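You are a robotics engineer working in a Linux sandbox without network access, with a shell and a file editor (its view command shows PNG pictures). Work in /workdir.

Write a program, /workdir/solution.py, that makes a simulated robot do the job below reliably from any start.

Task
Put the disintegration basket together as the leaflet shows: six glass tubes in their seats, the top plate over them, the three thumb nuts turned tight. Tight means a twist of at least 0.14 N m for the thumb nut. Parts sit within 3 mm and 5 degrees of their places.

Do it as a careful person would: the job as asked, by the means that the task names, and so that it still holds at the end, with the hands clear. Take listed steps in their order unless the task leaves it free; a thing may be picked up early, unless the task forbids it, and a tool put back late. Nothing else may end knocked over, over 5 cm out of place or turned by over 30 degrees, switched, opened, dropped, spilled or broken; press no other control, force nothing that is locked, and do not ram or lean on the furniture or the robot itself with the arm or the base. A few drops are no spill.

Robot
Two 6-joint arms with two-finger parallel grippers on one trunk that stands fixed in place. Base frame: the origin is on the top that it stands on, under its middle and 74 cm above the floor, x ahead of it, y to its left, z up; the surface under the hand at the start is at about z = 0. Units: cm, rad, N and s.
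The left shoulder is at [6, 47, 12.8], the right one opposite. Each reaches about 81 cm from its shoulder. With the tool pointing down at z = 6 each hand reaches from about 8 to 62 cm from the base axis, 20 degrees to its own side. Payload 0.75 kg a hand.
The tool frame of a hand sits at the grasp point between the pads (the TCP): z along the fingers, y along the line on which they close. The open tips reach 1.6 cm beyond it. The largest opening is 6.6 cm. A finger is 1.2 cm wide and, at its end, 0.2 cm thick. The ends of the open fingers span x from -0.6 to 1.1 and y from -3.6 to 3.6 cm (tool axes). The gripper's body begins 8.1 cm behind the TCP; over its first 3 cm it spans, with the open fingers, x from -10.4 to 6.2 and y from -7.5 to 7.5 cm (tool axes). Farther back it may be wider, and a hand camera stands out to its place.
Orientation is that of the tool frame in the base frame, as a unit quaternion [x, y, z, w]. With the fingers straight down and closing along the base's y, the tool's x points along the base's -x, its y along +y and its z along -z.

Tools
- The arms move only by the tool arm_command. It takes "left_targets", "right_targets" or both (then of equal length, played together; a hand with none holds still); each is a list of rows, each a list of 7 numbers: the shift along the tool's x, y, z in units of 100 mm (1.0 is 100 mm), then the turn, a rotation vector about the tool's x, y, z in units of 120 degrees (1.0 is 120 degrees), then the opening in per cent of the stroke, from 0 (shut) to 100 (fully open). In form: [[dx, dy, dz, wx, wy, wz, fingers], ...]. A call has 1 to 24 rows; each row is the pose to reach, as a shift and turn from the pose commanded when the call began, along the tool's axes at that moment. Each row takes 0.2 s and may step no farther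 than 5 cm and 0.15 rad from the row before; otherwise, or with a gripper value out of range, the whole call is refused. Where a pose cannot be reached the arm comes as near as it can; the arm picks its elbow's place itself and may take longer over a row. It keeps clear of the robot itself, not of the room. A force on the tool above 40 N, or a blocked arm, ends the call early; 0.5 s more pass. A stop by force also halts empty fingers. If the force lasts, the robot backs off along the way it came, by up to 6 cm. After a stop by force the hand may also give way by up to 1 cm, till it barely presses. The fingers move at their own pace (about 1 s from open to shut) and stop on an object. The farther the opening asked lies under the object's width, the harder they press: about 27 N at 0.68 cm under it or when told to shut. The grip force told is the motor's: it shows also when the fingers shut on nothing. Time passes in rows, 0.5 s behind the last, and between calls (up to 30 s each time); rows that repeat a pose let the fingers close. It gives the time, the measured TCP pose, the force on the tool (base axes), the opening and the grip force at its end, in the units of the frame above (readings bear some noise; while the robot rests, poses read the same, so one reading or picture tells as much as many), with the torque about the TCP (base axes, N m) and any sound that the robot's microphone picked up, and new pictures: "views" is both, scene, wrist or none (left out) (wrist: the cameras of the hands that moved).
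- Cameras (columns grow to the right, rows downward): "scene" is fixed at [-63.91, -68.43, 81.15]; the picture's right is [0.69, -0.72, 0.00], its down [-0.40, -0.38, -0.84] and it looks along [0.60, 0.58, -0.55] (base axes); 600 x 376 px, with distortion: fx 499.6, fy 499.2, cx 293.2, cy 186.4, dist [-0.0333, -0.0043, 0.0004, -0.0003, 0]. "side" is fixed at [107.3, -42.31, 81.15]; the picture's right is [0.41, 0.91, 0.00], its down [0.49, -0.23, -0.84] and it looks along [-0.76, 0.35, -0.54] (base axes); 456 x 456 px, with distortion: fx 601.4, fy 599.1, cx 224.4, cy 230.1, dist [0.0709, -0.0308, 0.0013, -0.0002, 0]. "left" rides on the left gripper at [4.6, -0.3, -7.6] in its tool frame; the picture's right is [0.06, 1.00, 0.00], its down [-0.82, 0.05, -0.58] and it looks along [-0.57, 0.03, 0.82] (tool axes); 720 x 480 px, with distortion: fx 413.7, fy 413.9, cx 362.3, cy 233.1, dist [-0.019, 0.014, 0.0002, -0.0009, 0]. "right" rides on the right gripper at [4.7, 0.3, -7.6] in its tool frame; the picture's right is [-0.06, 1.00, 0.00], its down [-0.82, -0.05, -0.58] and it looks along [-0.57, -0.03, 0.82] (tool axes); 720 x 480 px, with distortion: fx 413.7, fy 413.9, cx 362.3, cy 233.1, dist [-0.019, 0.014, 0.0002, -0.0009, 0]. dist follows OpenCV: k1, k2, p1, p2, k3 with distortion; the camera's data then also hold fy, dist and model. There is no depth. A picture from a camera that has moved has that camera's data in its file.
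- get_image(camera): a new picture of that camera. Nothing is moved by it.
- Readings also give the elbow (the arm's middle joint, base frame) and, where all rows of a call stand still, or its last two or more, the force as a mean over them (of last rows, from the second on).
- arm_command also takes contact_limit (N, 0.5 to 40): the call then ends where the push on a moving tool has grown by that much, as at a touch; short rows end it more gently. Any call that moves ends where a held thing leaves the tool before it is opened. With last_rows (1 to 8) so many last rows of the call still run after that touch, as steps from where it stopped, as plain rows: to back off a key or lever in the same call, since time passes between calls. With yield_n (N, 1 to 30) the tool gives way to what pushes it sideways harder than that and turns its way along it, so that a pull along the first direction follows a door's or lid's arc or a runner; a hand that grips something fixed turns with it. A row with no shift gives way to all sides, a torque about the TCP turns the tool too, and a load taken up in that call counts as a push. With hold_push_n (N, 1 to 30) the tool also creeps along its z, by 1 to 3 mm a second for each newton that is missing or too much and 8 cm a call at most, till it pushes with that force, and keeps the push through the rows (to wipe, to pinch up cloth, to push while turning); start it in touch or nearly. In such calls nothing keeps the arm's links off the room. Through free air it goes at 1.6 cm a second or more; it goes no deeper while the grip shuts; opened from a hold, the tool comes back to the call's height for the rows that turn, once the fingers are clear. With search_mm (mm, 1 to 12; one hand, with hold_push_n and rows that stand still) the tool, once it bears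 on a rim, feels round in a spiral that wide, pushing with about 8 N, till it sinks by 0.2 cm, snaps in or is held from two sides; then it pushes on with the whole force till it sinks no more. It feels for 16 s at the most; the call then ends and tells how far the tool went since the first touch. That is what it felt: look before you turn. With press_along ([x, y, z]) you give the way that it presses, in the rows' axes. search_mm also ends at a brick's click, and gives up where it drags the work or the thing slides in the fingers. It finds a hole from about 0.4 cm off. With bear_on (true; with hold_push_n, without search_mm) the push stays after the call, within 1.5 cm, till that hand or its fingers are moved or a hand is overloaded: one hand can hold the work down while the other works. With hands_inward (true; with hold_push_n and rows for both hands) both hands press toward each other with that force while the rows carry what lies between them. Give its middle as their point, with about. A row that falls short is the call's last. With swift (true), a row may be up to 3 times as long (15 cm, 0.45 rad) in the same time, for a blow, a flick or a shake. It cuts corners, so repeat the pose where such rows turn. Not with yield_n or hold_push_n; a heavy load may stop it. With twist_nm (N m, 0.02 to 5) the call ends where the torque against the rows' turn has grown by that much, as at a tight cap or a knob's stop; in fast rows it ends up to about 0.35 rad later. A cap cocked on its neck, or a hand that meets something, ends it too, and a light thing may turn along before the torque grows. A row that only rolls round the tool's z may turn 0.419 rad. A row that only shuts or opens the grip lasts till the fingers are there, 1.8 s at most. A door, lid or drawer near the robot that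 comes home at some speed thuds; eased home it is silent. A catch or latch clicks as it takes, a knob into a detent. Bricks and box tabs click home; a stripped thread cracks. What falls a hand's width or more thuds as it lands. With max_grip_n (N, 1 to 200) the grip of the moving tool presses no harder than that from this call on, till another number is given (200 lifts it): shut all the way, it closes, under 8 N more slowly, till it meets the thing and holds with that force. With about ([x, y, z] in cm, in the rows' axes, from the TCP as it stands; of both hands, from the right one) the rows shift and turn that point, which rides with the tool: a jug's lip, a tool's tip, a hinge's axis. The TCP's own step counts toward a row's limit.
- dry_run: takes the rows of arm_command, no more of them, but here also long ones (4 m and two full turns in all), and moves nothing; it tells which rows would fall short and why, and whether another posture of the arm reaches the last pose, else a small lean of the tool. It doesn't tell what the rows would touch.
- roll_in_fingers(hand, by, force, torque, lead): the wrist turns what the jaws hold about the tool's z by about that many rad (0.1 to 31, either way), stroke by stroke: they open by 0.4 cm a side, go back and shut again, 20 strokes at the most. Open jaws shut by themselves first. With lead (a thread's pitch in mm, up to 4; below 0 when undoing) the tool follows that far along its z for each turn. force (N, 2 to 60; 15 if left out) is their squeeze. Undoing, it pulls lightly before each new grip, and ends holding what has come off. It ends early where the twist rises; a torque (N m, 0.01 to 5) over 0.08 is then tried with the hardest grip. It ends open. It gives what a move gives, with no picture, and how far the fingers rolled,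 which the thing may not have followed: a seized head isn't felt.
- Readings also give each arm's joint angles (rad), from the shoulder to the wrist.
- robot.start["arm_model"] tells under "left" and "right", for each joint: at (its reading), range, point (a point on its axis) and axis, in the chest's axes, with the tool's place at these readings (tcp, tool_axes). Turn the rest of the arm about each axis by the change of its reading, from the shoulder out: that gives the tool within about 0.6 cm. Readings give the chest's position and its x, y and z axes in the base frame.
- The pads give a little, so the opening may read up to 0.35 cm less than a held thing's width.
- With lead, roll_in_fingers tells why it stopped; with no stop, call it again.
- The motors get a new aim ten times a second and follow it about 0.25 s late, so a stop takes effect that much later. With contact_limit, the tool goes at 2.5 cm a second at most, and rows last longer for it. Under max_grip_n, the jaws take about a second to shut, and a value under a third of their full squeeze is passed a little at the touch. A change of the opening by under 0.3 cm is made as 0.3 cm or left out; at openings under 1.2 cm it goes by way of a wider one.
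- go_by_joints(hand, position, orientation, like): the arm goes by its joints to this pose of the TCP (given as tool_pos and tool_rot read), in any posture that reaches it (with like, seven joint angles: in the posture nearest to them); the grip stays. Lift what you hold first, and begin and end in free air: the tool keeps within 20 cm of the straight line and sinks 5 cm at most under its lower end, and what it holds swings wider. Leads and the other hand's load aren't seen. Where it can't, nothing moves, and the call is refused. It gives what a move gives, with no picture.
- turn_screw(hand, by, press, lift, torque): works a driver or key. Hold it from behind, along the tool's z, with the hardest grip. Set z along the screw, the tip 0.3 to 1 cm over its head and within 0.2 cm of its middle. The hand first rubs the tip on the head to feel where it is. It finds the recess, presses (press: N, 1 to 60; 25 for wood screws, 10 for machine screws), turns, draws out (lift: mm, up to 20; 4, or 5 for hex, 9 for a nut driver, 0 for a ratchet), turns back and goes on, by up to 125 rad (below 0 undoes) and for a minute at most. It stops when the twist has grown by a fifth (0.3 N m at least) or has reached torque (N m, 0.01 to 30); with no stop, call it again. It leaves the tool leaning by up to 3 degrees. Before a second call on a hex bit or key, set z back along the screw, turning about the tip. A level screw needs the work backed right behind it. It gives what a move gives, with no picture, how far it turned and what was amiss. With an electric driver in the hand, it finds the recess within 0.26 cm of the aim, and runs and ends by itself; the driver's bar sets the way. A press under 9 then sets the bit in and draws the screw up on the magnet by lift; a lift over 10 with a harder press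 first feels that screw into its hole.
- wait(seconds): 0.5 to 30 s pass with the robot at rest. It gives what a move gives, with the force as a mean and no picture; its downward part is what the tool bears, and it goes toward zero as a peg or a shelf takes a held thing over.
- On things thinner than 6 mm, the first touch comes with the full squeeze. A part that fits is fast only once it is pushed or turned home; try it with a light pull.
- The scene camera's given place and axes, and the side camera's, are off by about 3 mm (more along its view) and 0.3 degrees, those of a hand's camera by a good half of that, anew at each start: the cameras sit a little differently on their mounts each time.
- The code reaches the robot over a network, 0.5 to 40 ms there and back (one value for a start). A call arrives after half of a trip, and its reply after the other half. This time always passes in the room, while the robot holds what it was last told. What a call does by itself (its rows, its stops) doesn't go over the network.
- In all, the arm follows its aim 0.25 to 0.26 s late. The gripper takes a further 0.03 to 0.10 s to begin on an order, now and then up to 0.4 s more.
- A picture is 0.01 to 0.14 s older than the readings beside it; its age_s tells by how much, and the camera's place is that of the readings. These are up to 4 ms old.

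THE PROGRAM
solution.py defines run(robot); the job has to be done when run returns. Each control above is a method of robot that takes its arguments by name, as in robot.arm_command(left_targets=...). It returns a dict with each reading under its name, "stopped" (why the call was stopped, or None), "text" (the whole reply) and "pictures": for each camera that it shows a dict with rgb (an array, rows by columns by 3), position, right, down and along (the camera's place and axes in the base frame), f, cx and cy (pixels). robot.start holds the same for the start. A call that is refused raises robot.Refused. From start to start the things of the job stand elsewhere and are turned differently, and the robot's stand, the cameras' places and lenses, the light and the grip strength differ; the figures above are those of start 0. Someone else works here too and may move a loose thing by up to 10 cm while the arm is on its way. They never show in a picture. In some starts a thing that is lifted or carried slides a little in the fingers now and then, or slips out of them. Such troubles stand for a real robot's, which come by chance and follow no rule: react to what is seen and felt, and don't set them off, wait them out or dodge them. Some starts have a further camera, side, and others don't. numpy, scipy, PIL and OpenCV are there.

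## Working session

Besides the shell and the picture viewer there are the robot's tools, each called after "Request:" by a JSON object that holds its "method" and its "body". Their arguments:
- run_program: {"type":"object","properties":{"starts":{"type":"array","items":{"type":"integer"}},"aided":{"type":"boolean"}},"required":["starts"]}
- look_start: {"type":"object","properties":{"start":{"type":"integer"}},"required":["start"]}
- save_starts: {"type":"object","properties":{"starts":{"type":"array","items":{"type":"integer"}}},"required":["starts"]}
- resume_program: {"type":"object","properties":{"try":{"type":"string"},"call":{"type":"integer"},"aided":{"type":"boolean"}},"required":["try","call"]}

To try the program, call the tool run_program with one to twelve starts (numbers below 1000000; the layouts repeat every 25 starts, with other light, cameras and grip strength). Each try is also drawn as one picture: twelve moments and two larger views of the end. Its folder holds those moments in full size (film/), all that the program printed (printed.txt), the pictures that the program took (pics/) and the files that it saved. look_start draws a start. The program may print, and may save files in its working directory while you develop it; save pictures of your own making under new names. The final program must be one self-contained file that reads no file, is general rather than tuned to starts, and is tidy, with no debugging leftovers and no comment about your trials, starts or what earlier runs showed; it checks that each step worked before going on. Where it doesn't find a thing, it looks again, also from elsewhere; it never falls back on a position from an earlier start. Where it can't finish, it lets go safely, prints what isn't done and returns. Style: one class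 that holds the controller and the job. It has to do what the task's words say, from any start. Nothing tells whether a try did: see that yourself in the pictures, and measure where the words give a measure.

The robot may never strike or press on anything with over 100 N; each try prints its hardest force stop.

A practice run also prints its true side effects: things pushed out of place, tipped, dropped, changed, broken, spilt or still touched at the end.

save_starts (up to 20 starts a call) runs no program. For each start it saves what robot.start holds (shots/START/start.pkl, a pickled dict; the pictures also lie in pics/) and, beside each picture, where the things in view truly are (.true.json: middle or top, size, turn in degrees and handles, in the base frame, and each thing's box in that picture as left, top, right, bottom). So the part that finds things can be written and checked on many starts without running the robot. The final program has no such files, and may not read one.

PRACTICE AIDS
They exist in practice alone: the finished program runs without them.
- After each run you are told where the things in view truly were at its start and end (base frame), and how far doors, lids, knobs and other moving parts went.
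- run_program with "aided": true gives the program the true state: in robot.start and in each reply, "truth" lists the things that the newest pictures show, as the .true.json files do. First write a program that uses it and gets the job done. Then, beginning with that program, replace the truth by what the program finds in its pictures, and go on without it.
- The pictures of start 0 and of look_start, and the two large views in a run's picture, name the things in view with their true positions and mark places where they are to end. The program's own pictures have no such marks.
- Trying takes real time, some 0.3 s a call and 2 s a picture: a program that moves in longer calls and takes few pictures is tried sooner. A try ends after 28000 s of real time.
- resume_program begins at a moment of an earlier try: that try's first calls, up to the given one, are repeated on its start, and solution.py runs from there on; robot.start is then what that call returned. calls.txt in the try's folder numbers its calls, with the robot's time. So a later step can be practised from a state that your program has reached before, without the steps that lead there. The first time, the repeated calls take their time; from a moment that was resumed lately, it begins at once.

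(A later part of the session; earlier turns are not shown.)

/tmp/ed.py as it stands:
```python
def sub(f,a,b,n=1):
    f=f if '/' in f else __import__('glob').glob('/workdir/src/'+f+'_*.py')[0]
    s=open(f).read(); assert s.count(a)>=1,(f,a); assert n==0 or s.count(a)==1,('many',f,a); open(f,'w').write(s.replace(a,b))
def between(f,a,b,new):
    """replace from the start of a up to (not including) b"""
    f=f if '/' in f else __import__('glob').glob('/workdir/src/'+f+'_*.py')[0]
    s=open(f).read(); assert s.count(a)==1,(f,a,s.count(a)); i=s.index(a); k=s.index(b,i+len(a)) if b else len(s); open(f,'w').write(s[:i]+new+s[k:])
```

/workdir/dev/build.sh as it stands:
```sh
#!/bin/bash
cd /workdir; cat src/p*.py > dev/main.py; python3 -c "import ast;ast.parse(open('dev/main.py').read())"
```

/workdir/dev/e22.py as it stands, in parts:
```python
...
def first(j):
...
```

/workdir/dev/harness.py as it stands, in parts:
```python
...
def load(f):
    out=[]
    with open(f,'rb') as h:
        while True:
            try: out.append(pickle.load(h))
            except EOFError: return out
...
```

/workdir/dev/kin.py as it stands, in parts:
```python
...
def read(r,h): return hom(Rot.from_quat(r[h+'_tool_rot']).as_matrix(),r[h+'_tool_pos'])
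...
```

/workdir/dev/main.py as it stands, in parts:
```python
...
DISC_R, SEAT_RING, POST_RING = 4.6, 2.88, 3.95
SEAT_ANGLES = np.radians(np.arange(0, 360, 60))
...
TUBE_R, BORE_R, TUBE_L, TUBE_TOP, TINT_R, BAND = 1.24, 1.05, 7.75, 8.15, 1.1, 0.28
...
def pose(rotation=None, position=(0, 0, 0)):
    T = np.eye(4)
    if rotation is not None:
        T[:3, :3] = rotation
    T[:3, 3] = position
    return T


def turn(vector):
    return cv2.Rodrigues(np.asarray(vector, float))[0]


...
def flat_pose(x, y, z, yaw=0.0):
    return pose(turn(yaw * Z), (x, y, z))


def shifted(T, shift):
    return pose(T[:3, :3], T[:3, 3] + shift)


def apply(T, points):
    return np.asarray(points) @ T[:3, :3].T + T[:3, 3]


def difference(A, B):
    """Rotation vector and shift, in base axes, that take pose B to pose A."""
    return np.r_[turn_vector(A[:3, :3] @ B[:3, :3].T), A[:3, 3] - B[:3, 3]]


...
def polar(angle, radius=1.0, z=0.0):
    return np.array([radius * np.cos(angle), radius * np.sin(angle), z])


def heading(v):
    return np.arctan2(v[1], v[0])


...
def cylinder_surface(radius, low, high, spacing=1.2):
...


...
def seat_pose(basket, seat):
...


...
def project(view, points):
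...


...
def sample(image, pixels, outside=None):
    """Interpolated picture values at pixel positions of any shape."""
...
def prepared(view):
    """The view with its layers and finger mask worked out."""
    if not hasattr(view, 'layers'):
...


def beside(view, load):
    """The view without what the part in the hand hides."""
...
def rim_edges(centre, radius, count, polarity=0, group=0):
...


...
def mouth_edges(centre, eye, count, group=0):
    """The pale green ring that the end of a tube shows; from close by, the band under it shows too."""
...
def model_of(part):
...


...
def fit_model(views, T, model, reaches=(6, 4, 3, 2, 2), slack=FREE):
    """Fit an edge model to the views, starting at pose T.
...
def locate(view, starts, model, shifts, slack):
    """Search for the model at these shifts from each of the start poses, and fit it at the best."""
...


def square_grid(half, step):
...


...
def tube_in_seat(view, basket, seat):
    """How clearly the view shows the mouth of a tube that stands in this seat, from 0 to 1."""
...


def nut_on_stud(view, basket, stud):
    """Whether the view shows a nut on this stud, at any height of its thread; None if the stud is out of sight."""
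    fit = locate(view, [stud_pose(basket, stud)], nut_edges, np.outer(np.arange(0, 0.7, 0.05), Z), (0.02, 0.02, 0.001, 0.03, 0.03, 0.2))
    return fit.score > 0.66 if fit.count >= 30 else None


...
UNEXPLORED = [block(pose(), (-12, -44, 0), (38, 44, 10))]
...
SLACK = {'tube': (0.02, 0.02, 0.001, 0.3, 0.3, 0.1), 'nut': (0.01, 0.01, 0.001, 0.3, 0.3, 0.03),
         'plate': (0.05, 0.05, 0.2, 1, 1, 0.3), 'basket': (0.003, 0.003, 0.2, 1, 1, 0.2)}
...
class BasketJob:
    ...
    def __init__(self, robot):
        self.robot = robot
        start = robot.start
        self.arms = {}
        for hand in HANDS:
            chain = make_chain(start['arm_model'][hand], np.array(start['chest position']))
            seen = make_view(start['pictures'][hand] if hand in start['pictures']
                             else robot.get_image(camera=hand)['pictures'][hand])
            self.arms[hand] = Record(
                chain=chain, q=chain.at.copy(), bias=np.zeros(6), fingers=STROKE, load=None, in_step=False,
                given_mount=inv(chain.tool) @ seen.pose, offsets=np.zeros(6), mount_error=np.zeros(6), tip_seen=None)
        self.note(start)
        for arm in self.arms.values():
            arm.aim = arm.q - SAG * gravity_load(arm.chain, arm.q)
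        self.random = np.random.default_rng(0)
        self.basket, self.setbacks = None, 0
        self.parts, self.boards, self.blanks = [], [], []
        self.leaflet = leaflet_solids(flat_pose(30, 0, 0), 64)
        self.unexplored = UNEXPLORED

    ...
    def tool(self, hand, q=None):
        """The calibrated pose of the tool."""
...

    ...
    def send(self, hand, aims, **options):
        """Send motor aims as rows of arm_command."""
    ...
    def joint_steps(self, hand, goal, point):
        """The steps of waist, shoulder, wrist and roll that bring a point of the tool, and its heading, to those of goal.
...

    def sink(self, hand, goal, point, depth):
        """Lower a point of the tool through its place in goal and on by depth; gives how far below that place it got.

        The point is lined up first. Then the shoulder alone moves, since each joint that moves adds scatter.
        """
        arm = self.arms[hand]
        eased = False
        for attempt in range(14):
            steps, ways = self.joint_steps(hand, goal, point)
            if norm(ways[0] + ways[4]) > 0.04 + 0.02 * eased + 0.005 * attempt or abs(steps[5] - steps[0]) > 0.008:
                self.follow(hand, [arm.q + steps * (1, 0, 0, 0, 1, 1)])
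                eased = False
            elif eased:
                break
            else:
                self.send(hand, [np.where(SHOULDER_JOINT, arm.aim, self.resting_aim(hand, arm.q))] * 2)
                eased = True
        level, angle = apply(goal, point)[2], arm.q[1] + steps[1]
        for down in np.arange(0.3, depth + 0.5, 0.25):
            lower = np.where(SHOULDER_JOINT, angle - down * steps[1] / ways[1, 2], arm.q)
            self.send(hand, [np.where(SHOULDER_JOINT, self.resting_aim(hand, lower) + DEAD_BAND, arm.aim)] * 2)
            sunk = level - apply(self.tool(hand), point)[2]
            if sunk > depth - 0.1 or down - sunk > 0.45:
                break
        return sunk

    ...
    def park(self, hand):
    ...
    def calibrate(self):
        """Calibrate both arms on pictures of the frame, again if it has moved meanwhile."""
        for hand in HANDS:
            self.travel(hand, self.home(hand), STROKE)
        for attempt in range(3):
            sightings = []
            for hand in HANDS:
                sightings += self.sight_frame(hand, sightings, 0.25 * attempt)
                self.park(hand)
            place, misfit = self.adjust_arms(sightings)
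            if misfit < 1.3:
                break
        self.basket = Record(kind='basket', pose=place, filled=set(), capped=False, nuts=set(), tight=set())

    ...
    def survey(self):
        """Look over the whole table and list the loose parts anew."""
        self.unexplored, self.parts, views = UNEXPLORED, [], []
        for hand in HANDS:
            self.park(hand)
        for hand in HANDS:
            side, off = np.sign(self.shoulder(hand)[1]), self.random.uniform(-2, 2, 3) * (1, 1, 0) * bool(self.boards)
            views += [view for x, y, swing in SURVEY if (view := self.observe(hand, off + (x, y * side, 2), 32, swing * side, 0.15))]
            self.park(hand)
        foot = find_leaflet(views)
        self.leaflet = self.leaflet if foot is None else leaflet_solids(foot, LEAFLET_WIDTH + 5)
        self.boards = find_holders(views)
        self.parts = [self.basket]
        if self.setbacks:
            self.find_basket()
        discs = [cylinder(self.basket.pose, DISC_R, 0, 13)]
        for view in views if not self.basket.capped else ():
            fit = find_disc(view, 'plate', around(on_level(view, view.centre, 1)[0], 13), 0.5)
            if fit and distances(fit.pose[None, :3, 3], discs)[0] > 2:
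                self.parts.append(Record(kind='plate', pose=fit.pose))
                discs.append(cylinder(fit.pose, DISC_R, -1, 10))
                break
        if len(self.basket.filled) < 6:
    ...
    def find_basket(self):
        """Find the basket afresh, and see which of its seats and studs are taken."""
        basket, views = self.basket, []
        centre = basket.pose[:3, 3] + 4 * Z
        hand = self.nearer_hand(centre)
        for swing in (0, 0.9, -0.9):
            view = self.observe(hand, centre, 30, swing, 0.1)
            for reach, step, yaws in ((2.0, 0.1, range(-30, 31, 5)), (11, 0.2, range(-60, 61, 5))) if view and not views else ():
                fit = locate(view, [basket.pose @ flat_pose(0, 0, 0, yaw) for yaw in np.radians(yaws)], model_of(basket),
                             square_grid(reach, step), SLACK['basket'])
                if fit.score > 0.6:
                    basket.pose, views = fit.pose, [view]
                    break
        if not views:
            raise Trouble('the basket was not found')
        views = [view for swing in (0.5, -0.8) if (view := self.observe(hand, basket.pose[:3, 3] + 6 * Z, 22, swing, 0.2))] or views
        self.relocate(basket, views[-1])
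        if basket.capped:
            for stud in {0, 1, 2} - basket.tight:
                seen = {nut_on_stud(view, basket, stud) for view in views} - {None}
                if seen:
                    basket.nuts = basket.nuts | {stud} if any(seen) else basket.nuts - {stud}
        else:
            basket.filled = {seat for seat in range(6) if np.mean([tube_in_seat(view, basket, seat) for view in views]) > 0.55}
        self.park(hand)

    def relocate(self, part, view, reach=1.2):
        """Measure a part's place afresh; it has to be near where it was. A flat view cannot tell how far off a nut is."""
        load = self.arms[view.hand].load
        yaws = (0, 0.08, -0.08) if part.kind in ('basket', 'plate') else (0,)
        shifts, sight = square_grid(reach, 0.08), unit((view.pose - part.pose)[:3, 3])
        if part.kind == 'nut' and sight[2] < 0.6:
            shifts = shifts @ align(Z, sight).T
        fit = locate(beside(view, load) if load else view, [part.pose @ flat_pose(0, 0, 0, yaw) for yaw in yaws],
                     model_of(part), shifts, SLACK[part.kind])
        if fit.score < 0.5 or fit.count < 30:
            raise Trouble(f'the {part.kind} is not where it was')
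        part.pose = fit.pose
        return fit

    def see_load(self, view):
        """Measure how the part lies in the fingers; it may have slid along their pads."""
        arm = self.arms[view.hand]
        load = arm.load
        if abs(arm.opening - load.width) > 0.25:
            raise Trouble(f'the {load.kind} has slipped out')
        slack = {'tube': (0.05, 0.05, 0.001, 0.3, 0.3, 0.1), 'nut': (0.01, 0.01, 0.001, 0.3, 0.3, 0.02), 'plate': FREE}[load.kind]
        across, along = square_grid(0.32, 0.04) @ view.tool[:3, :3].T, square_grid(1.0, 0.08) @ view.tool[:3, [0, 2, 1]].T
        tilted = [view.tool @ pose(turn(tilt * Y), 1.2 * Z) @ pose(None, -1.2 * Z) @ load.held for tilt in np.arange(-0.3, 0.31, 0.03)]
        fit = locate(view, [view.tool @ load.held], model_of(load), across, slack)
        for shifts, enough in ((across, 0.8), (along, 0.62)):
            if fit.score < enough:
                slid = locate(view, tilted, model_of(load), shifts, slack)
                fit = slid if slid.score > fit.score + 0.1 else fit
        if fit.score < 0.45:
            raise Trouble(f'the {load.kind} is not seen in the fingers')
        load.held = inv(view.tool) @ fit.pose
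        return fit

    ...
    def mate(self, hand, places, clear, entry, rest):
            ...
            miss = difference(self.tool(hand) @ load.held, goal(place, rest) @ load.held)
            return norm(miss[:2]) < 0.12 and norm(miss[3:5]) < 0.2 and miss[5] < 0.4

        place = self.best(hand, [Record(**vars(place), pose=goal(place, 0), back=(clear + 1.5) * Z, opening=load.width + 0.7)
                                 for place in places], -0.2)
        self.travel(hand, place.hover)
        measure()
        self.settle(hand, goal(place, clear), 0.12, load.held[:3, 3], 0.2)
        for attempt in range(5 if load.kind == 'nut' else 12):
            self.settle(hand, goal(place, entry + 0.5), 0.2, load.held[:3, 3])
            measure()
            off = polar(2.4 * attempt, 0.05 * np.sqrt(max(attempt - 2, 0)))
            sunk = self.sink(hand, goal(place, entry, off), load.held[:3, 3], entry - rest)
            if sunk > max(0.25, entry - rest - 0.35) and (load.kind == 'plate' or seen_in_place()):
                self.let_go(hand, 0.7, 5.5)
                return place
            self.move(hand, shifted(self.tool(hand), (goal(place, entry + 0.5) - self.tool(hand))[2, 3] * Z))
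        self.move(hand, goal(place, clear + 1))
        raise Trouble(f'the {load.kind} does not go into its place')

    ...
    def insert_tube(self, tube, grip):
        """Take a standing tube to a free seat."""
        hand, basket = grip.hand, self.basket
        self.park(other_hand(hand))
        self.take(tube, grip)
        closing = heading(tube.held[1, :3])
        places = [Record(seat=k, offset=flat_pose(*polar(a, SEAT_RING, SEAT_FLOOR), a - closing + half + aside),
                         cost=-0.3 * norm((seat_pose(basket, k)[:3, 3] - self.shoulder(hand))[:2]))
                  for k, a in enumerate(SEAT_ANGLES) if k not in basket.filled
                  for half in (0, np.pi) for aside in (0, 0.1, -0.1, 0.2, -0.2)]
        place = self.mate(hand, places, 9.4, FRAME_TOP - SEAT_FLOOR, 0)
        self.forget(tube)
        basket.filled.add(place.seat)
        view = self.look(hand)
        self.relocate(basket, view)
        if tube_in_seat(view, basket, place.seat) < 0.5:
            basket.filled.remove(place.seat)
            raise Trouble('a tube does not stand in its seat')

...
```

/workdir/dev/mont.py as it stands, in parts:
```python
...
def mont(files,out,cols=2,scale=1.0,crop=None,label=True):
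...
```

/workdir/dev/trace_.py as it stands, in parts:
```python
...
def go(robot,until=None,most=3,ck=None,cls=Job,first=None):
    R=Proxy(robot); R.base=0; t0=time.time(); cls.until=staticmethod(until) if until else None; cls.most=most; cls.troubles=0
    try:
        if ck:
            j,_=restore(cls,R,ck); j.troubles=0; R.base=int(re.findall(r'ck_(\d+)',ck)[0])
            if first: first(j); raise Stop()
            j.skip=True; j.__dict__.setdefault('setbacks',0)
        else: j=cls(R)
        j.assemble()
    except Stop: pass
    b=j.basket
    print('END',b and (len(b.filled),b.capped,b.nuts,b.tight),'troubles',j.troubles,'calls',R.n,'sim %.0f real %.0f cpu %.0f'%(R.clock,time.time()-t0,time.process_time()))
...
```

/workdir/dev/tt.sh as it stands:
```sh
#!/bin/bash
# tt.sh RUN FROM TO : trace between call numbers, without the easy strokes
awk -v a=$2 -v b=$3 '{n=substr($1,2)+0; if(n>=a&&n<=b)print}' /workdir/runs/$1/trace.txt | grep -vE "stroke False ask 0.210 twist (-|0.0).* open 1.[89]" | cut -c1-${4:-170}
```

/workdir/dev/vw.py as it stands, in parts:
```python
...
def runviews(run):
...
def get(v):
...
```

```bash
cd /workdir/dev; cat > d17.py <<'E'
import sys,re; sys.path.insert(0,'/workdir/dev')
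from vw import *
for d in sorted(glob.glob('/workdir/runs/03[45]_start*')):
    run=d.split('/')[-1]; V=runviews(run); prev=None; out=[]
    for n in sorted(V):
        v=V[n]
        if not v.load: 
            if out: print(run,*out)
            out=[]; continue
        k={'nut':'thumb nut','tube':'basket tube','plate':'basket top plate'}[v.load.kind]
        c=apply(v.tool@v.load.held,{'tube':TUBE_L/2,'nut':.6,'plate':2.33}[v.load.kind]*Z)
        T=[t for t in v.truth if t['name']==k and norm(np.array(t['centre'])-c)<3]
        if not T or v.load.kind!=sys.argv[1] or v.load.held[2,2]>-.9: continue
        t=min(T,key=lambda t:norm(np.array(t['centre'])-c))
        if not out: out=[n]
        if len(out)<4: out.append('| %s t%d tool%.0f op%.2f'%(apply(inv(v.tool),t['centre']),t['tilt'],np.degrees(np.arccos(-v.tool[2,2])),v.opening))
E
python3 d17.py nut
```

```text
034_start0 521 | [-0.25 -0.13  1.63] t0 tool1 op1.88 | [-0.27 -0.24  1.39] t0 tool1 op1.88 | [-0.27 -0.19  1.4 ] t0 tool0 op1.88
034_start0 792 | [-0.23 -0.12  1.42] t0 tool0 op1.81 | [-0.27 -0.03  1.3 ] t0 tool0 op1.81 | [-0.27 -0.04  1.37] t0 tool0 op1.81
034_start1 429 | [-0.05 -0.19  1.5 ] t0 tool0 op1.83 | [-0.36 -0.45  1.47] t0 tool0 op1.83 | [-0.4  -0.48  1.61] t0 tool0 op1.83
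034_start1 619 | [-0.07 -0.14  1.5 ] t0 tool1 op1.83 | [-0.6  -0.28  1.36] t1 tool0 op1.83 | [-0.64 -0.25  1.31] t1 tool0 op1.83
034_start1 802 | [-0.13 -0.11  1.36] t1 tool0 op1.89 | [-0.77  0.01  1.17] t0 tool1 op1.86 | [-0.75 -0.02  1.24] t1 tool1 op1.86
034_start10 485 | [0.35 0.66 1.47] t0 tool14 op1.88 | [-0.1   0.72  1.26] t1 tool15 op1.88
034_start10 555 | [-0.3   0.34  1.39] t0 tool14 op1.82 | [-0.13  0.15  1.26] t0 tool14 op1.82 | [-0.11  0.07  1.27] t1 tool15 op1.82
034_start10 811 | [-0.41  0.37  1.41] t1 tool0 op1.88 | [ 0.07 -0.33  1.37] t1 tool1 op1.88 | [ 0.06 -0.35  1.39] t0 tool0 op1.88
034_start13 389 | [0.41 0.2  1.32] t1 tool1 op1.86 | [0.28 0.27 1.46] t0 tool0 op1.86 | [0.23 0.33 1.5 ] t1 tool1 op1.86
034_start13 698 | [0.45 0.15 0.96] t0 tool0 op1.82 | [0.4  0.13 1.26] t1 tool1 op1.82 | [0.44 0.15 1.28] t1 tool1 op1.82
034_start13 1136 | [0.45 0.18 1.41] t1 tool13 op1.82 | [0.37 0.32 1.43] t1 tool14 op1.82 | [0.38 0.3  1.45] t1 tool14 op1.82
034_start14 479 | [0.41 0.22 1.39] t1 tool0 op1.83 | [0.73 0.18 1.46] t0 tool1 op1.83 | [0.67 0.25 1.42] t1 tool1 op1.83
034_start14 657 | [0.58 0.21 1.52] t1 tool1 op1.89 | [0.79 0.25 1.48] t0 tool1 op1.89 | [0.8  0.18 1.49] t0 tool0 op1.89
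034_start14 1255 | [0.36 0.11 1.37] t1 tool0 op1.89 | [ 0.09 -0.37  1.39] t0 tool0 op1.83 | [ 0.17 -0.48  1.37] t0 tool0 op1.83
034_start17 431 | [0.82 0.33 1.4 ] t0 tool0 op1.83 | [-0.43  1.02  1.33] t0 tool0 op1.83 | [-0.49  1.    1.41] t1 tool1 op1.83
034_start17 613 | [0.9  0.31 1.49] t1 tool1 op1.89 | [1.27 0.18 1.46] t1 tool0 op1.89 | [1.36 0.15 1.49] t0 tool0 op1.89
034_start17 793 | [0.28 0.83 1.27] t1 tool0 op1.80 | [1.12 0.01 1.31] t0 tool1 op1.80 | [ 1.14 -0.06  1.33] t0 tool1 op1.80
034_start18 446 | [-0.03  0.07  1.51] t0 tool0 op1.82 | [0.08 0.06 1.43] t0 tool0 op1.82 | [0.09 0.02 1.43] t0 tool1 op1.82
034_start22 640 | [0.45 0.22 1.37] t0 tool0 op1.84 | [0.34 0.16 1.38] t0 tool1 op1.84 | [0.31 0.15 1.43] t0 tool1 op1.84
034_start22 842 | [0.36 0.27 1.24] t1 tool0 op1.89 | [0.48 0.01 1.24] t0 tool0 op1.89 | [ 0.43 -0.    1.34] t1 tool0 op1.89
034_start22 1040 | [0.16 0.35 1.45] t2 tool1 op1.89 | [0.51 0.11 1.4 ] t2 tool0 op1.89 | [0.51 0.14 1.36] t1 tool1 op1.89
035_start0 683 | [-0.12 -0.19  1.58] t1 tool1 op1.88 | [-0.19 -0.2   1.48] t0 tool0 op1.88 | [-0.13 -0.16  1.42] t1 tool0 op1.88
035_start0 912 | [-0.23 -0.2   1.41] t1 tool0 op1.89 | [-0.2   0.07  1.38] t1 tool0 op1.89 | [-0.24  0.03  1.38] t1 tool1 op1.89
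035_start0 1392 | [0.02 0.2  1.23] t1 tool0 op1.83 | [ 0.31 -0.19  1.32] t0 tool1 op1.83 | [ 0.34 -0.27  1.29] t1 tool0 op1.83
035_start0 1530 | [-0.26 -0.23  1.52] t1 tool0 op1.81 | [ 0.17 -0.09  1.34] t1 tool1 op1.81 | [ 0.18 -0.16  1.34] t1 tool1 op1.81
035_start0 1662 | [-0.09 -0.3   1.21] t0 tool0 op1.84 | [ 0.23 -0.11  1.25] t0 tool0 op1.84 | [ 0.26 -0.16  1.28] t0 tool0 op1.84
035_start10 372 | [-0.38  0.15  1.19] t1 tool14 op1.88 | [-0.27  0.09  1.05] t1 tool14 op1.85 | [-0.25  0.13  1.12] t1 tool14 op1.85
035_start10 557 | [0.37 0.66 1.36] t1 tool14 op1.88 | [-0.34  0.06  1.12] t1 tool14 op1.88 | [-0.4   0.11  1.11] t1 tool14 op1.88
035_start13 359 | [0.31 0.27 1.33] t1 tool1 op1.86 | [0.24 0.35 1.36] t1 tool0 op1.86 | [0.22 0.28 1.39] t1 tool1 op1.86
035_start13 742 | [0.18 0.19 1.33] t1 tool0 op1.82
035_start13 822 | [0.49 0.24 1.48] t0 tool14 op1.82 | [0.5  0.32 1.56] t1 tool14 op1.82 | [0.53 0.27 1.58] t0 tool14 op1.82
035_start18 983 | [-0.06  0.04  1.34] t1 tool0 op1.82 | [-0.32 -0.12  1.28] t6 tool7 op1.82 | [-0.32 -0.17  1.26] t7 tool7 op1.82
035_start18 1115 | [-0.01  0.04  1.3 ] t0 tool0 op1.88 | [0.23 0.06 1.34] t1 tool1 op1.88 | [0.19 0.04 1.32] t0 tool0 op1.88
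```

```bash
cd /workdir; cat dev/ed.py; python3 - <<'E'
import sys; sys.path.insert(0,'dev')
from ed import *
sub('p5','''    def sink(self, hand, goal, point, depth):
        """Lower a point of the tool through its place in goal and on by depth; gives how far below that place it got.

        The point is lined up first. Then the shoulder alone moves, since each joint that moves adds scatter.
        """
        arm = self.arms[hand]
        eased = False
        for attempt in range(14):
''','''    def stir(self, hand, point):
        """Take a point of the tool round a small circle, keeping up its push."""
        aim, T = self.arms[hand].aim, self.tool(hand)
        circle = [polar(angle, 0.35 * min(1, angle / 4)) for angle in 0.8 * np.arange(1, 15)]
        self.send(hand, [aim + self.joint_steps(hand, shifted(T, off), point)[0] for off in circle] + [aim] * 2)

    def sink(self, hand, goal, point, depth):
        """Lower a point of the tool through its place in goal and on by depth; gives how far below that place it got.

        The point is lined up first. Then the shoulder alone moves, since each joint that moves adds scatter.
        A part that comes down on a rim is stirred till it drops in.
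        """
        arm = self.arms[hand]
        eased, stirs = False, 0
        for attempt in range(8):
''')
sub('p5','0.005 * attempt','0.008 * attempt')
sub('p5','''            if sunk > depth - 0.1 or down - sunk > 0.45:
''','''            while sunk < min(down - 0.45, 0.43) and (stirs := stirs + 1) <= 3:
                self.stir(hand, point)
                sunk = level - apply(self.tool(hand), point)[2]
            if sunk > depth - 0.1 or down - sunk > 0.45:
''')
sub('p7','range(5 if load.kind == \'nut\' else 12)','range(5)')
sub('p7','0.05 * np.sqrt(max(attempt - 2, 0))','0.1 * (attempt > 1)')
sub('p6','''        tilted = [view.tool @ pose(turn(tilt * Y), 1.2 * Z) @ pose(None, -1.2 * Z) @ load.held for tilt in np.arange(-0.3, 0.31, 0.03)]
''','''        tilts = [0.0] if load.kind == 'nut' else np.arange(-0.3, 0.31, 0.03)
        tilted = [view.tool @ pose(turn(tilt * Y), 1.2 * Z) @ pose(None, -1.2 * Z) @ load.held for tilt in tilts]
''')
sub('p6','''        part.pose = fit.pose
        return fit

    def see_load''','''        part.pose = fit.pose
        if part is self.basket and part.capped:
            T = fit_model([view], fit.pose, model_of(part), (4, 3, 2, 2), (0.02, 0.02, 0.2, 1, 1, 0.2)).pose
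            part.pose = flat_pose(*apply(T, TUBE_TOP * Z) - TUBE_TOP * Z, heading(T[:3, 0]))
        return fit

    def see_load''')
sub('p6','''        fit = locate(beside(view, load) if load else view, [part.pose @ flat_pose(0, 0, 0, yaw) for yaw in yaws],
                     model_of(part), shifts, SLACK[part.kind])
''','''        view = beside(view, load) if load else view
        fit = locate(view, [part.pose @ flat_pose(0, 0, 0, yaw) for yaw in yaws], model_of(part), shifts, SLACK[part.kind])
''')
E
dev/build.sh; cd dev; cat > d18.py <<'E'
"""collects uncapped basket views without load, with the true occupancy"""
import sys,re; sys.path.insert(0,'/workdir/dev')
from vw import *
out=[]
for d in sorted(glob.glob('/workdir/runs/03[45]_start*')):
    run=d.split('/')[-1]; V=runviews(run); tr=open(d+'/trace.txt').read()
    ns={int(x) for x in re.findall(r'\[(\d+) \d+s\]   see basket',tr)}
    for n in sorted(V):
        v=V[n]; b=v.basket
        if v.load or not b or b.capped or n not in ns: continue
        F=[t for t in v.truth if t['name']=='basket frame']
        if not F: continue
        get(v); f=locate(v,[b.pose@flat_pose(0,0,0,y) for y in (0,.08,-.08)],model_of(b),square_grid(1.2,.08),SLACK['basket'])
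        off=f.pose[:2,3]-F[0]['centre'][:2]
        occ=[any(t['name']=='basket tube' and abs(t['centre'][2]-4.3)<.2 and norm(t['centre'][:2]+off-apply(f.pose,polar(a,SEAT_RING))[:2])<.8 for t in v.truth) for a in SEAT_ANGLES]
        bb=Record(**{**vars(b),'pose':f.pose}); sc=[tube_in_seat(v,bb,k) for k in range(6)]
        print(run,n,'dist %.0f'%norm(v.pose[:3,3]-f.pose[:3,3]),'%.2f'%f.score,' '.join(('*' if o else ' ')+'%.2f'%s for o,s in zip(occ,sc)))
        out.append((run,n,f.pose,occ)); del v.rgb,v.layers,v.free,v.slopes
pickle.dump(out,open('/workdir/dev/seats.pkl','wb'))
E
python3 d18.py
```

```text
def sub(f,a,b,n=1):
    f=f if '/' in f else __import__('glob').glob('/workdir/src/'+f+'_*.py')[0]
    s=open(f).read(); assert s.count(a)>=1,(f,a); assert n==0 or s.count(a)==1,('many',f,a); open(f,'w').write(s.replace(a,b))
def between(f,a,b,new):
    """replace from the start of a up to (not including) b"""
    f=f if '/' in f else __import__('glob').glob('/workdir/src/'+f+'_*.py')[0]
    s=open(f).read(); assert s.count(a)==1,(f,a,s.count(a)); i=s.index(a); k=s.index(b,i+len(a)) if b else len(s); open(f,'w').write(s[:i]+new+s[k:])
034_start0 102 dist 21 0.99  0.26  0.37  0.51  0.00  0.00  0.20
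034_start0 125 dist 28 0.92  0.42  0.56  0.44  0.42  0.40  0.44
034_start0 160 dist 22 0.94  0.00  0.34  0.43  0.53 *0.99  0.67
034_start0 260 dist 22 0.96  0.24  0.33  0.36 *0.99 *1.00  0.00
034_start0 354 dist 22 0.94 *0.96  0.29  0.00 *0.95 *0.95  0.42
034_start0 384 dist 22 0.97 *0.91  0.45 *0.96 *1.00 *0.00  0.25
034_start0 414 dist 22 0.94 *0.97  0.44 *1.00 *0.00 *0.90 *0.99
034_start0 458 dist 22 0.90 *0.95 *0.95 *0.97 *0.00 *1.00 *0.94
034_start1 80 dist 21 0.97  0.48  0.00  0.00  0.23  0.20  0.29
034_start1 104 dist 28 0.90  0.47  0.41  0.24  0.14  0.26  0.17
034_start1 135 dist 22 0.87  0.11  0.05  0.48  0.34 *0.94  0.20
034_start1 167 dist 22 0.96  0.11  0.21  0.28  0.48 *0.94 *0.94
034_start1 217 dist 22 0.91  0.00  0.07 *0.89  0.25 *0.92 *0.95
034_start1 271 dist 22 0.96 *0.94  0.29 *0.94  0.27 *0.00 *0.97
034_start1 325 dist 22 0.95 *0.92  0.15 *0.96 *0.88 *0.99 *0.00
034_start1 378 dist 22 0.94 *0.98 *0.91 *0.96 *0.94 *1.00 *0.00
034_start10 78 dist 21 0.98  0.31  0.31  0.53  0.55  0.55  0.00
034_start10 101 dist 28 0.92  0.49  0.51  0.47  0.55  0.40  0.41
034_start10 132 dist 22 0.94  0.19  0.57  0.18 *0.94  0.14  0.17
034_start10 208 dist 22 0.99  0.38  0.16  0.52 *0.98 *0.95  0.16
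034_start10 240 dist 22 0.94  0.26 *0.94  0.25 *0.93 *0.98  0.00
034_start10 270 dist 22 0.90 *0.97 *0.98  0.25 *0.96 *0.00  0.18
034_start10 307 dist 22 0.90 *0.93 *0.98 *1.00 *0.97 *0.00  0.10
034_start10 373 dist 28 0.97 *1.00 *0.97 *1.00 *1.00 *1.00  0.36
034_start10 439 dist 22 0.92 *1.00 *0.97 *0.97 *0.00 *0.91 *0.96
034_start13 103 dist 22 0.84  0.40  0.67  0.35 *0.99  0.24  0.35
034_start13 138 dist 22 0.92  0.39  0.26  0.70 *1.00 *0.99  0.27
034_start13 140 dist 21 0.90  0.58  0.00  0.00 *0.97 *0.90  0.38
034_start13 165 dist 28 0.88  0.29  0.35  0.42 *1.00 *0.94  0.21
034_start13 202 dist 22 0.90  0.39  0.31 *0.94 *1.00 *0.94  0.38
034_start13 258 dist 22 0.81 *0.90  0.44 *0.00 *0.95 *0.90  0.45
034_start13 297 dist 22 0.87 *0.89  0.50 *0.97 *0.00 *1.00 *0.93
034_start13 332 dist 22 0.86 *0.98 *0.91 *1.00 *0.00 *0.97 *0.93
034_start14 100 dist 22 0.92  0.14  0.00  0.00  0.47  0.25  0.26
034_start14 123 dist 28 0.93  0.53  0.44  0.44  0.24  0.10  0.26
034_start14 190 dist 22 0.94  0.16  0.00  0.12  0.21  0.26 *0.96
034_start14 217 dist 22 0.95  0.55  0.29  0.18  0.12 *0.94 *1.00
034_start14 248 dist 22 0.92  0.26  0.50 *0.89  0.25 *0.00 *0.93
034_start14 324 dist 23 0.82  0.49 *1.00 *0.86  0.00 *0.96 *0.91
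034_start14 349 dist 22 0.87 *0.90 *1.00 *0.92  0.19 *0.00 *0.93
034_start14 383 dist 22 0.87 *0.98 *0.91 *0.89 *0.97 *0.99 *0.00
034_start17 112 dist 21 0.95  0.00  0.29  0.00  0.14 *0.91  0.20
034_start17 183 dist 22 0.96  0.09  0.00  0.15 *0.94 *0.98  0.00
034_start17 215 dist 21 0.88  0.30  0.17 *0.93 *1.00 *0.00  0.24
034_start17 273 dist 22 0.84 *0.84  0.29 *0.00 *0.97 *0.93  0.30
034_start17 329 dist 22 0.87 *0.98  0.37 *0.89 *0.00 *0.87 *0.93
034_start17 388 dist 22 0.91 *0.95 *0.89 *0.89 *0.00 *0.95 *0.98
034_start18 106 dist 21 0.92  0.06  0.17  0.23 *0.95  0.21  0.00
034_start18 138 dist 21 0.94  0.20  0.17 *0.86 *1.00  0.00  0.23
034_start18 176 dist 22 0.93  0.33  0.20 *0.00 *0.94 *0.88  0.42
034_start18 255 dist 22 0.80 *0.91  0.26 *0.00 *0.94 *0.91  0.38
034_start18 308 dist 22 0.77 *0.96  0.36 *0.91 *0.00 *0.91 *0.95
034_start18 387 dist 22 0.83 *0.98 *0.91 *0.93 *0.00 *0.87 *0.89
034_start22 80 dist 21 0.93  0.06  0.00  0.00  0.42  0.35  0.26
034_start22 106 dist 28 0.94  0.51  0.38  0.38  0.17  0.09  0.34
034_start22 165 dist 22 0.83  0.19  0.06  0.00  0.10 *0.96  0.19
034_start22 238 dist 22 0.94  0.13  0.15  0.16  0.65 *1.00 *0.96
034_start22 275 dist 22 0.92 *0.91  0.19  0.22  0.09 *0.00 *0.97
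034_start22 358 dist 22 0.87 *0.93  0.32 *0.45  0.28 *0.00 *0.92
034_start22 407 dist 28 0.84 *0.97  0.34 *1.00  0.26 *0.97 *1.00
034_start22 520 dist 22 0.89 *0.97  0.15 *0.95 *0.94 *0.95 *0.00
034_start22 582 dist 22 0.85 *0.95 *0.93 *0.98 *0.91 *0.96 *0.00
035_start0 103 dist 21 0.95  0.45  0.55  0.23  0.32  0.00  0.33
035_start0 126 dist 28 0.93  0.45  0.54  0.31  0.38  0.34  0.50
035_start0 320 dist 28 0.93  0.56  0.54  0.41  0.45  0.36  0.51
035_start0 364 dist 22 0.88  0.44  0.34  0.00  0.21 *0.96  0.36
035_start0 417 dist 22 0.76  0.28  0.28  0.33 *0.99 *1.00  0.47
035_start0 486 dist 22 0.80  0.39  0.53 *0.96 *0.96 *0.00  0.20
035_start0 524 dist 22 0.86  0.44  0.49 *0.95 *0.00 *0.92 *0.95
035_start0 633 dist 22 0.82  0.48 *0.91 *0.95 *0.00 *1.00 *0.96
035_start10 78 dist 21 0.97  0.28  0.40  0.47  0.51  0.46  0.00
035_start10 103 dist 28 0.91  0.46  0.53  0.44  0.41  0.40  0.42
035_start10 141 dist 22 0.96  0.21  0.57  0.27 *0.91  0.16  0.15
035_start10 177 dist 22 0.97  0.34  0.20  0.51 *1.00 *0.97  0.15
035_start10 205 dist 22 0.90  0.21 *0.95  0.31 *0.93 *0.98  0.00
035_start10 239 dist 22 0.89 *0.94 *1.00  0.00 *0.99 *0.97  0.19
035_start10 274 dist 22 0.95 *0.95 *0.98 *0.99 *0.97 *0.00  0.11
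035_start10 324 dist 22 0.92 *0.96 *0.95 *0.97 *0.00 *0.94 *0.95
035_start13 78 dist 22 0.91  0.00  0.27  0.35  0.41  0.05  0.00
035_start13 103 dist 28 0.80  0.25  0.39  0.33  0.33  0.20  0.26
035_start13 145 dist 23 0.84  0.34  0.54  0.40 *0.97  0.28  0.41
035_start13 176 dist 22 0.91  0.39  0.35  0.69 *1.00 *0.91  0.38
035_start13 212 dist 22 0.88  0.22  0.44  0.40 *0.93 *0.94 *0.90
035_start13 243 dist 22 0.91  0.31 *0.95  0.33 *0.95 *0.98 *0.00
035_start13 277 dist 22 0.82  0.47 *0.96 *0.97 *0.95 *0.00 *0.90
035_start13 304 dist 23 0.80 *0.95 *0.98 *0.95 *0.98 *0.00 *0.97
035_start18 298 dist 28 0.84  0.41  0.45  0.39  0.45  0.33  0.29
035_start18 364 dist 22 0.94  0.53  0.23  0.00  0.07 *0.89  0.34
035_start18 527 dist 22 0.92  0.07  0.24  0.15 *0.94 *0.98  0.00
035_start18 635 dist 21 0.95  0.13  0.27 *0.94 *1.00 *0.00  0.19
035_start18 700 dist 22 0.89 *0.47  0.27 *0.00 *0.96 *0.94  0.34
035_start18 749 dist 28 0.83 *0.96  0.41 *0.99 *0.97 *1.00  0.33
035_start18 820 dist 22 0.87 *1.00  0.31 *0.89 *0.00 *0.93 *0.97
035_start18 875 dist 28 0.96 *0.97  0.42 *0.97 *1.00 *0.99 *0.99
035_start18 931 dist 22 0.92 *0.97 *0.82 *0.94 *0.00 *0.92 *0.91
```

```bash
cd /workdir/dev; cat > d19.py <<'E'
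import sys,re; sys.path.insert(0,'/workdir/dev')
from vw import *
D=pickle.load(open('seats.pkl','rb')); VV={}; R=[]
for run,n,P,occ in D:
    if run not in VV: VV={run:runviews(run)}
    v=get(VV[run][n]); b=Record(pose=P)
    for k in range(6):
        top=seat_pose(b,k)@pose(None,TUBE_L*Z)
        f=locate(v,[top],lambda eye: mouth_edges(0*Z,eye,40),square_grid(.4,.05),(0.01,0.01,0.001,0.2,0.2,0.2))
        d=difference(f.pose,top)[3:]
        px=project(v,apply(f.pose,cylinder_surface(1.145,0,0,.3))); px2=np.vstack([project(v,apply(f.pose,cylinder_surface(r,0,0,.3))) for r in (.75,1.5)])
        g=np.median(sample(v.layers,px)[:,1])-np.median(sample(v.layers,px2)[:,1])
        R.append((occ[k],f.score,f.count,norm(d[:2]),d[2],g,run,n,k))
    del v.rgb,v.layers,v.free,v.slopes
for o in (True,False):
    L=sorted([r for r in R if r[0]==o and r[2]>30],key=lambda r:r[1] if o else -r[1]); print(o,len(L),'green pct',np.percentile([r[5] for r in L],[0,1,5,50,95,99,100]),'dist',np.percentile([r[3] for r in L],[50,95,100]),'dz',np.percentile([r[4] for r in L],[0,50,100]))
    for r in L[:7]: print('  %.2f %d d %.2f dz %.2f green %.1f'%r[1:6],*r[6:])
E
python3 d19.py
```

```text
True 229 green pct [-0.96 -0.25  2.86 13.59 19.21 20.36 22.09] dist [0.02 0.06 0.29] dz [-0.14 -0.01  0.13]
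  0.45 80 d 0.29 dz -0.06 green 0.6 034_start22 358 2
  0.47 80 d 0.29 dz -0.14 green 1.7 035_start18 700 0
  0.82 80 d 0.03 dz 0.07 green 9.3 035_start18 931 1
  0.84 80 d 0.04 dz -0.01 green 13.2 034_start17 273 0
  0.86 35 d 0.04 dz -0.01 green 6.3 034_start14 324 2
  0.86 80 d 0.01 dz -0.01 green 20.1 034_start18 138 2
  0.87 60 d 0.03 dz -0.07 green 12.4 034_start18 387 4
False 281 green pct [-0.53 -0.47 -0.28  0.03  0.52  0.73  0.92] dist [0.45 0.62 0.67] dz [-0.12  0.    0.22]
  0.70 33 d 0.33 dz 0.01 green -0.1 034_start14 324 3
  0.67 36 d 0.38 dz 0.01 green -0.4 034_start0 160 5
  0.62 55 d 0.46 dz -0.03 green -0.5 034_start0 160 3
  0.62 34 d 0.32 dz 0.01 green 0.1 034_start22 238 3
  0.61 80 d 0.43 dz -0.04 green 0.0 034_start0 125 5
  0.60 48 d 0.29 dz -0.09 green 0.0 035_start10 141 1
  0.60 80 d 0.38 dz 0.08 green 0.5 035_start0 320 1
```

```bash
cd /workdir/dev; python3 - <<'E'
from vw import *
ims=[]
for run,n,P,occ in pickle.load(open('seats.pkl','rb')):
    for r,m,k in (('034_start22',358,2),('035_start18',700,0)):
        if (run,n)==(r,m):
            v=get(runviews(run)[n]); top=seat_pose(Record(pose=P),k)@pose(None,TUBE_L*Z); c=project(v,top[None,:3,3])[0].astype(int); S=4
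            im=cv2.resize(v.rgb[c[1]-70:c[1]+70,c[0]-80:c[0]+80,::-1],None,fx=S,fy=S,interpolation=cv2.INTER_CUBIC)
            for p in project(v,apply(top,cylinder_surface(1.24,0,0,.3))): cv2.circle(im,tuple(((p-c+(80,70)+.5)*S).astype(int)),1,(0,0,255),-1)
            ims.append(im); print([(t['centre'],t['tilt']) for t in v.truth if t['name']=='basket tube' and norm(t['centre'][:2]-top[:2,3])<1],top[:3,3])
mont.mont(ims,'/workdir/v/a.png',2,1)
E
```

```text
[([16.1, 4.3, 4.3], 0)] [16.22  4.28  8.09]
[([19.8, 2.6, 4.3], 0)] [19.99  2.4   8.16]
```

View /workdir/v/a.png

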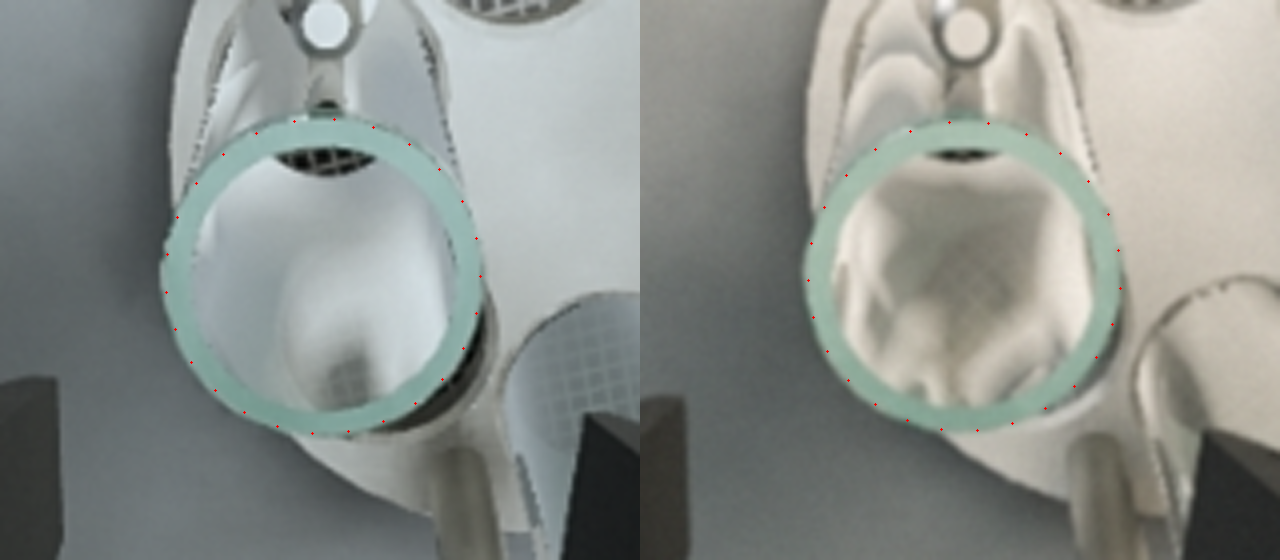

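```bash
cd /workdir; python3 - <<'E'
import sys; sys.path.insert(0,'dev')
from ed import *
between('p4','def tube_in_seat','def nut_on_stud','''def tube_in_seat(view, basket, seat):
    """Whether the view shows the green mouth of a tube that stands in this seat; None if it is out of sight."""
    rings = [rim_edges(TUBE_L * Z, radius, 40)[:, :3] for radius in ((TUBE_R + BORE_R) / 2, 0.75, 1.5)]
    pixels = project(view, apply(seat_pose(basket, seat), np.array(rings)[:, None] + square_grid(0.2, 0.05)[:, None]))
    seen = sample(prepared(view).free, pixels, 0).min((0, 1)) > 0.5
    if seen.sum() < 14:
        return None
    on, inside, outside = np.median(sample(view.layers, pixels[:, :, seen])[..., 1], axis=2)
    return (on - (inside + outside) / 2).max() > 2.5


''')
E
dev/build.sh; cd dev; cat > d19.py <<'E'
import sys,re,inspect,main; sys.path.insert(0,'/workdir/dev')
from vw import *
exec(inspect.getsource(main.tube_in_seat).replace(' > 2.5',''))
D=pickle.load(open('seats.pkl','rb')); VV={}; R=[]
for run,n,P,occ in D:
    if run not in VV: VV={run:runviews(run)}
    v=get(VV[run][n]); b=Record(pose=P)
    R+=[(occ[k],tube_in_seat(v,b,k),run,n,k) for k in range(6)]
    del v.rgb,v.layers,v.free,v.slopes
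for o in (True,False):
    L=sorted([r for r in R if r[0]==o and r[1] is not None],key=lambda r:r[1] if o else -r[1]); print(o,len(L),sum(r[0]==o and r[1] is None for r in R),np.percentile([r[1] for r in L],[0,1,5,50,95,99,100]))
    for r in L[:6]: print('  %.1f'%r[1],*r[2:])
E
python3 d19.py
```

```text
True 222 46 [ 1.39  2.05  4.18 13.11 19.07 20.48 21.66]
  1.4 035_start13 243 4
  1.6 034_start1 217 5
  2.0 035_start18 749 3
  2.1 035_start18 875 3
  2.4 034_start1 325 0
  2.4 034_start10 373 3
False 227 75 [-0.08  0.    0.09  0.3   0.81  1.16  1.72]
  1.7 035_start0 103 1
  1.2 034_start0 414 1
  1.2 035_start10 78 2
  1.1 035_start13 78 3
  1.1 034_start0 160 2
  1.1 035_start18 820 1
```

```bash
cd /workdir; python3 - <<'E'
import sys; sys.path.insert(0,'dev')
from ed import *
between('p4','def tube_in_seat','def nut_on_stud','''def tube_in_seat(view, basket, seat):
    """Whether the view shows a tube's mouth over this seat, by its outline or its green; None if it is out of sight."""
    top = seat_pose(basket, seat) @ pose(None, TUBE_L * Z)
    fit = locate(view, [top], lambda eye: mouth_edges(0 * Z, eye, 40), square_grid(0.2, 0.05), (0.01, 0.01, 0.001, 0.2, 0.2, 0.2))
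    rings = apply(top, [rim_edges(0 * Z, radius, 40)[:, :3] for radius in ((TUBE_R + BORE_R) / 2, 0.75, 1.5)])
    on, inside, outside = np.median(sample(view.layers, project(view, rings))[..., 1], axis=1)
    return bool(fit.score > 0.76 or on - (inside + outside) / 2 > 4) if fit.count >= 45 else None


''')
sub('p4','return fit.score > 0.66 if','return bool(fit.score > 0.66) if')
between('p6','''        if basket.capped:
            for stud in {0, 1, 2} - basket.tight:''','        self.park(hand)\n\n    def relocate','''        shows, taken, places = ((nut_on_stud, basket.nuts, {0, 1, 2} - basket.tight) if basket.capped
                                else (tube_in_seat, basket.filled, range(6)))
        for place in places:
            seen = {shows(view, basket, place) for view in views}
            if True in seen:
                taken.add(place)
            elif False in seen:
                taken.discard(place)
''')
sub('p6','''        if self.setbacks:
            self.find_basket()''','''        if again:
            self.find_basket()''')
sub('p6','''        self.unexplored, self.parts, views = UNEXPLORED, [], []
''','''        again, self.surveys = self.surveys > 0, self.surveys + 1
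        self.unexplored, self.parts, views = UNEXPLORED, [], []
''')
sub('p6','* bool(self.boards)','* again')
sub('p5','self.basket, self.setbacks = None, 0','self.basket, self.surveys, self.setbacks = None, 0, 0')
sub('p8','''        if tube_in_seat(view, basket, place.seat) < 0.5:
            basket.filled.remove(place.seat)
''','''        seen = {seat: tube_in_seat(view, basket, seat) for seat in basket.filled}
        if not seen[place.seat] or False in seen.values():
''')
sub('dev/trace_.py',"j.skip=True; j.__dict__.setdefault('setbacks',0)","j.skip=True")
sub('dev/trace_.py',"j.troubles=0; R.base","j.__dict__.setdefault('surveys',1); j.troubles=0; R.base")
E
dev/build.sh; cd dev; cat > d19.py <<'E'
import sys,re,inspect,main; sys.path.insert(0,'/workdir/dev')
from vw import *
import collections
D=pickle.load(open('seats.pkl','rb')); VV={}; R=[]
for run,n,P,occ in D:
    if run not in VV: VV={run:runviews(run)}
    v=get(VV[run][n]); b=Record(pose=P)
    R+=[(occ[k],tube_in_seat(v,b,k)) for k in range(6)]
    del v.rgb,v.layers,v.free,v.slopes
print(collections.Counter(R))
E
python3 d19.py; cd ..; dev/tt.sh 035_start18 1132 1195 200; dev/tt.sh 035_start0 1682 1815 200
```

```text
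Counter({(False, False): 218, (True, True): 207, (False, None): 84, (True, None): 61})
[1132 1249s]   see basket [20.62 -0.39  0.05] d [ 0.05 -0.01 -0.01 -0.01] 0.81/172 err [ 0.15 -0.08  0.02] t0
[1132 1249s] STEP 14 [0, 1, 2, 3, 4, 5] True {0} set() cpu 71
[1132 1249s]  tighten
[1135 1257s]   nut height 0.43 yaw 103 (([16.7, -1.2, 9.3], -152.0, 0), [([20.5, -0.3, 4.6], -16.0)])
[1137 1258s]   nut height 0.37 yaw 103 (([16.7, -1.2, 9.3], -152.0, 0), [([20.5, -0.3, 4.6], -16.0)])
[1146 1273s]   grip left 0.73 -> 0.82 [22.11  3.83 10.02]
[1147 1273s]   nut height 0.41 yaw 103 (([16.7, -1.2, 9.3], -152.0, 0), [([20.5, -0.3, 4.6], -16.0)])
[1160 1291s]   nut height 0.35 yaw 105 (([16.6, -1.6, 9.2], -68.0, 0), [([20.4, -0.6, 4.6], -15.0)])
[1170 1307s]   nut height 0.31 yaw 103 (([16.5, -1.8, 9.2], 18.0, 0), [([20.3, -0.8, 4.6], -15.0)])
[1180 1324s]   nut height 0.25 yaw 103 (([16.4, -2.0, 9.1], 106.0, 0), [([20.2, -1.0, 4.6], -15.0)])
[1190 1340s]   nut height 0.15 yaw 105 (([16.3, -2.3, 9.0], -170.0, 0), [([20.1, -1.2, 4.6], -15.0)])
[1190 1340s] TROUBLE the basket has slipped out of the fork ['tighten:1965', 'screw:1996']
[1682 2135s]   see basket [19.03  2.21  0.08] d [-0.56  0.01 -0.09  0.02] 0.76/184 err [-0.06 -0.13  0.05] t0
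[1682 2135s] STEP 30 [0, 1, 2, 3, 4, 5] True {0, 1, 2} {0, 1} cpu 123
[1682 2135s]  tighten
[1686 2146s]   nut height 0.37 yaw 83 (([21.5, 5.5, 9.3], -23.0, 0), [([19.1, 2.3, 4.6], 84.0)])
[1691 2150s]   nut height 0.41 yaw 83 (([21.5, 5.5, 9.3], -23.0, 0), [([19.1, 2.3, 4.6], 84.0)])
[1700 2164s]   grip right 2.21 -> 2.23 [20.68 -1.82 10.23]
[1701 2164s]   nut height 0.39 yaw 83 (([21.5, 5.5, 9.3], -23.0, 0), [([19.2, 2.3, 4.6], 84.0)])
[1711 2180s]   nut height 0.37 yaw 83 (([21.5, 5.6, 9.2], 62.0, 0), [([19.2, 2.4, 4.6], 84.0)])
[1720 2194s]   nut height 0.32 yaw 83 (([21.5, 5.6, 9.2], 150.0, 0), [([19.2, 2.4, 4.6], 84.0)])
[1730 2211s]   nut height 0.23 yaw 83 (([21.5, 5.6, 9.1], -123.0, 0), [([19.1, 2.4, 4.6], 84.0)])
[1738 2225s]   nut height 0.18 yaw 83 (([21.5, 5.5, 9.0], -34.0, 0), [([19.2, 2.4, 4.6], 83.0)])
[1747 2242s]   nut height 0.13 yaw 83 (([21.5, 5.6, 9.0], 52.0, 0), [([19.1, 2.4, 4.6], 83.0)])
[1756 2255s]   nut height 0.07 yaw 83 (([21.4, 5.6, 8.9], -99.0, 0), [([19.1, 2.4, 4.6], 84.0)])
[1764 2267s]   nut height 0.06 yaw 83 (([21.4, 5.6, 8.9], 108.0, 0), [([19.1, 2.4, 4.6], 84.0)])
[1774 2282s]   nut height 0.02 yaw 83 (([21.5, 5.6, 8.9], -43.0, 0), [([19.1, 2.4, 4.6], 84.0)])
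[1782 2295s]   nut height -0.03 yaw 83 (([21.5, 5.6, 8.8], 164.0, 0), [([19.1, 2.4, 4.6], 83.0)])
[1792 2310s]   nut height -0.03 yaw 83 (([21.5, 5.6, 8.8], 11.0, 0), [([19.1, 2.4, 4.6], 84.0)])
[1795 2315s]   stroke hard ask 0.200 angle 0.9 twist 0.150 open 1.89 
[1796 2315s]   nut height -0.03 yaw 81 (([21.5, 5.6, 8.8], -40.0, 0), [([19.1, 2.5, 4.6], 82.0)])
[1801 2322s]   grip left 2.80 -> 2.82 [21.66  5.55 10.4 ]
[1801 2322s]   stroke stopped ask 0.200 angle 0.9 twist -0.050 open 1.83 stopped in row 5 (left hand): the torque grew by the amount asked; the
[1802 2322s]   nut height -0.05 yaw 73 (([22.0, 5.8, 8.8], -79.0, 0), [([19.1, 3.1, 4.6], 73.0)])
[1811 2333s]   grip left 2.80 -> 2.81 [21.33  5.56 10.4 ]
[1811 2333s]   stroke hard ask 0.200 angle 0.9 twist -0.030 open 0.0 stopped in row 6 (left hand): the held thing left the tool; the comman
[1812 2333s]   nut height -0.09 yaw 75 (([22.2, 7.2, 8.8], -76.0, 0), [([19.4, 4.4, 4.6], 76.0)])
[1812 2333s] TROUBLE the basket has slipped out of the fork ['tighten:1965', 'screw:1996']
```

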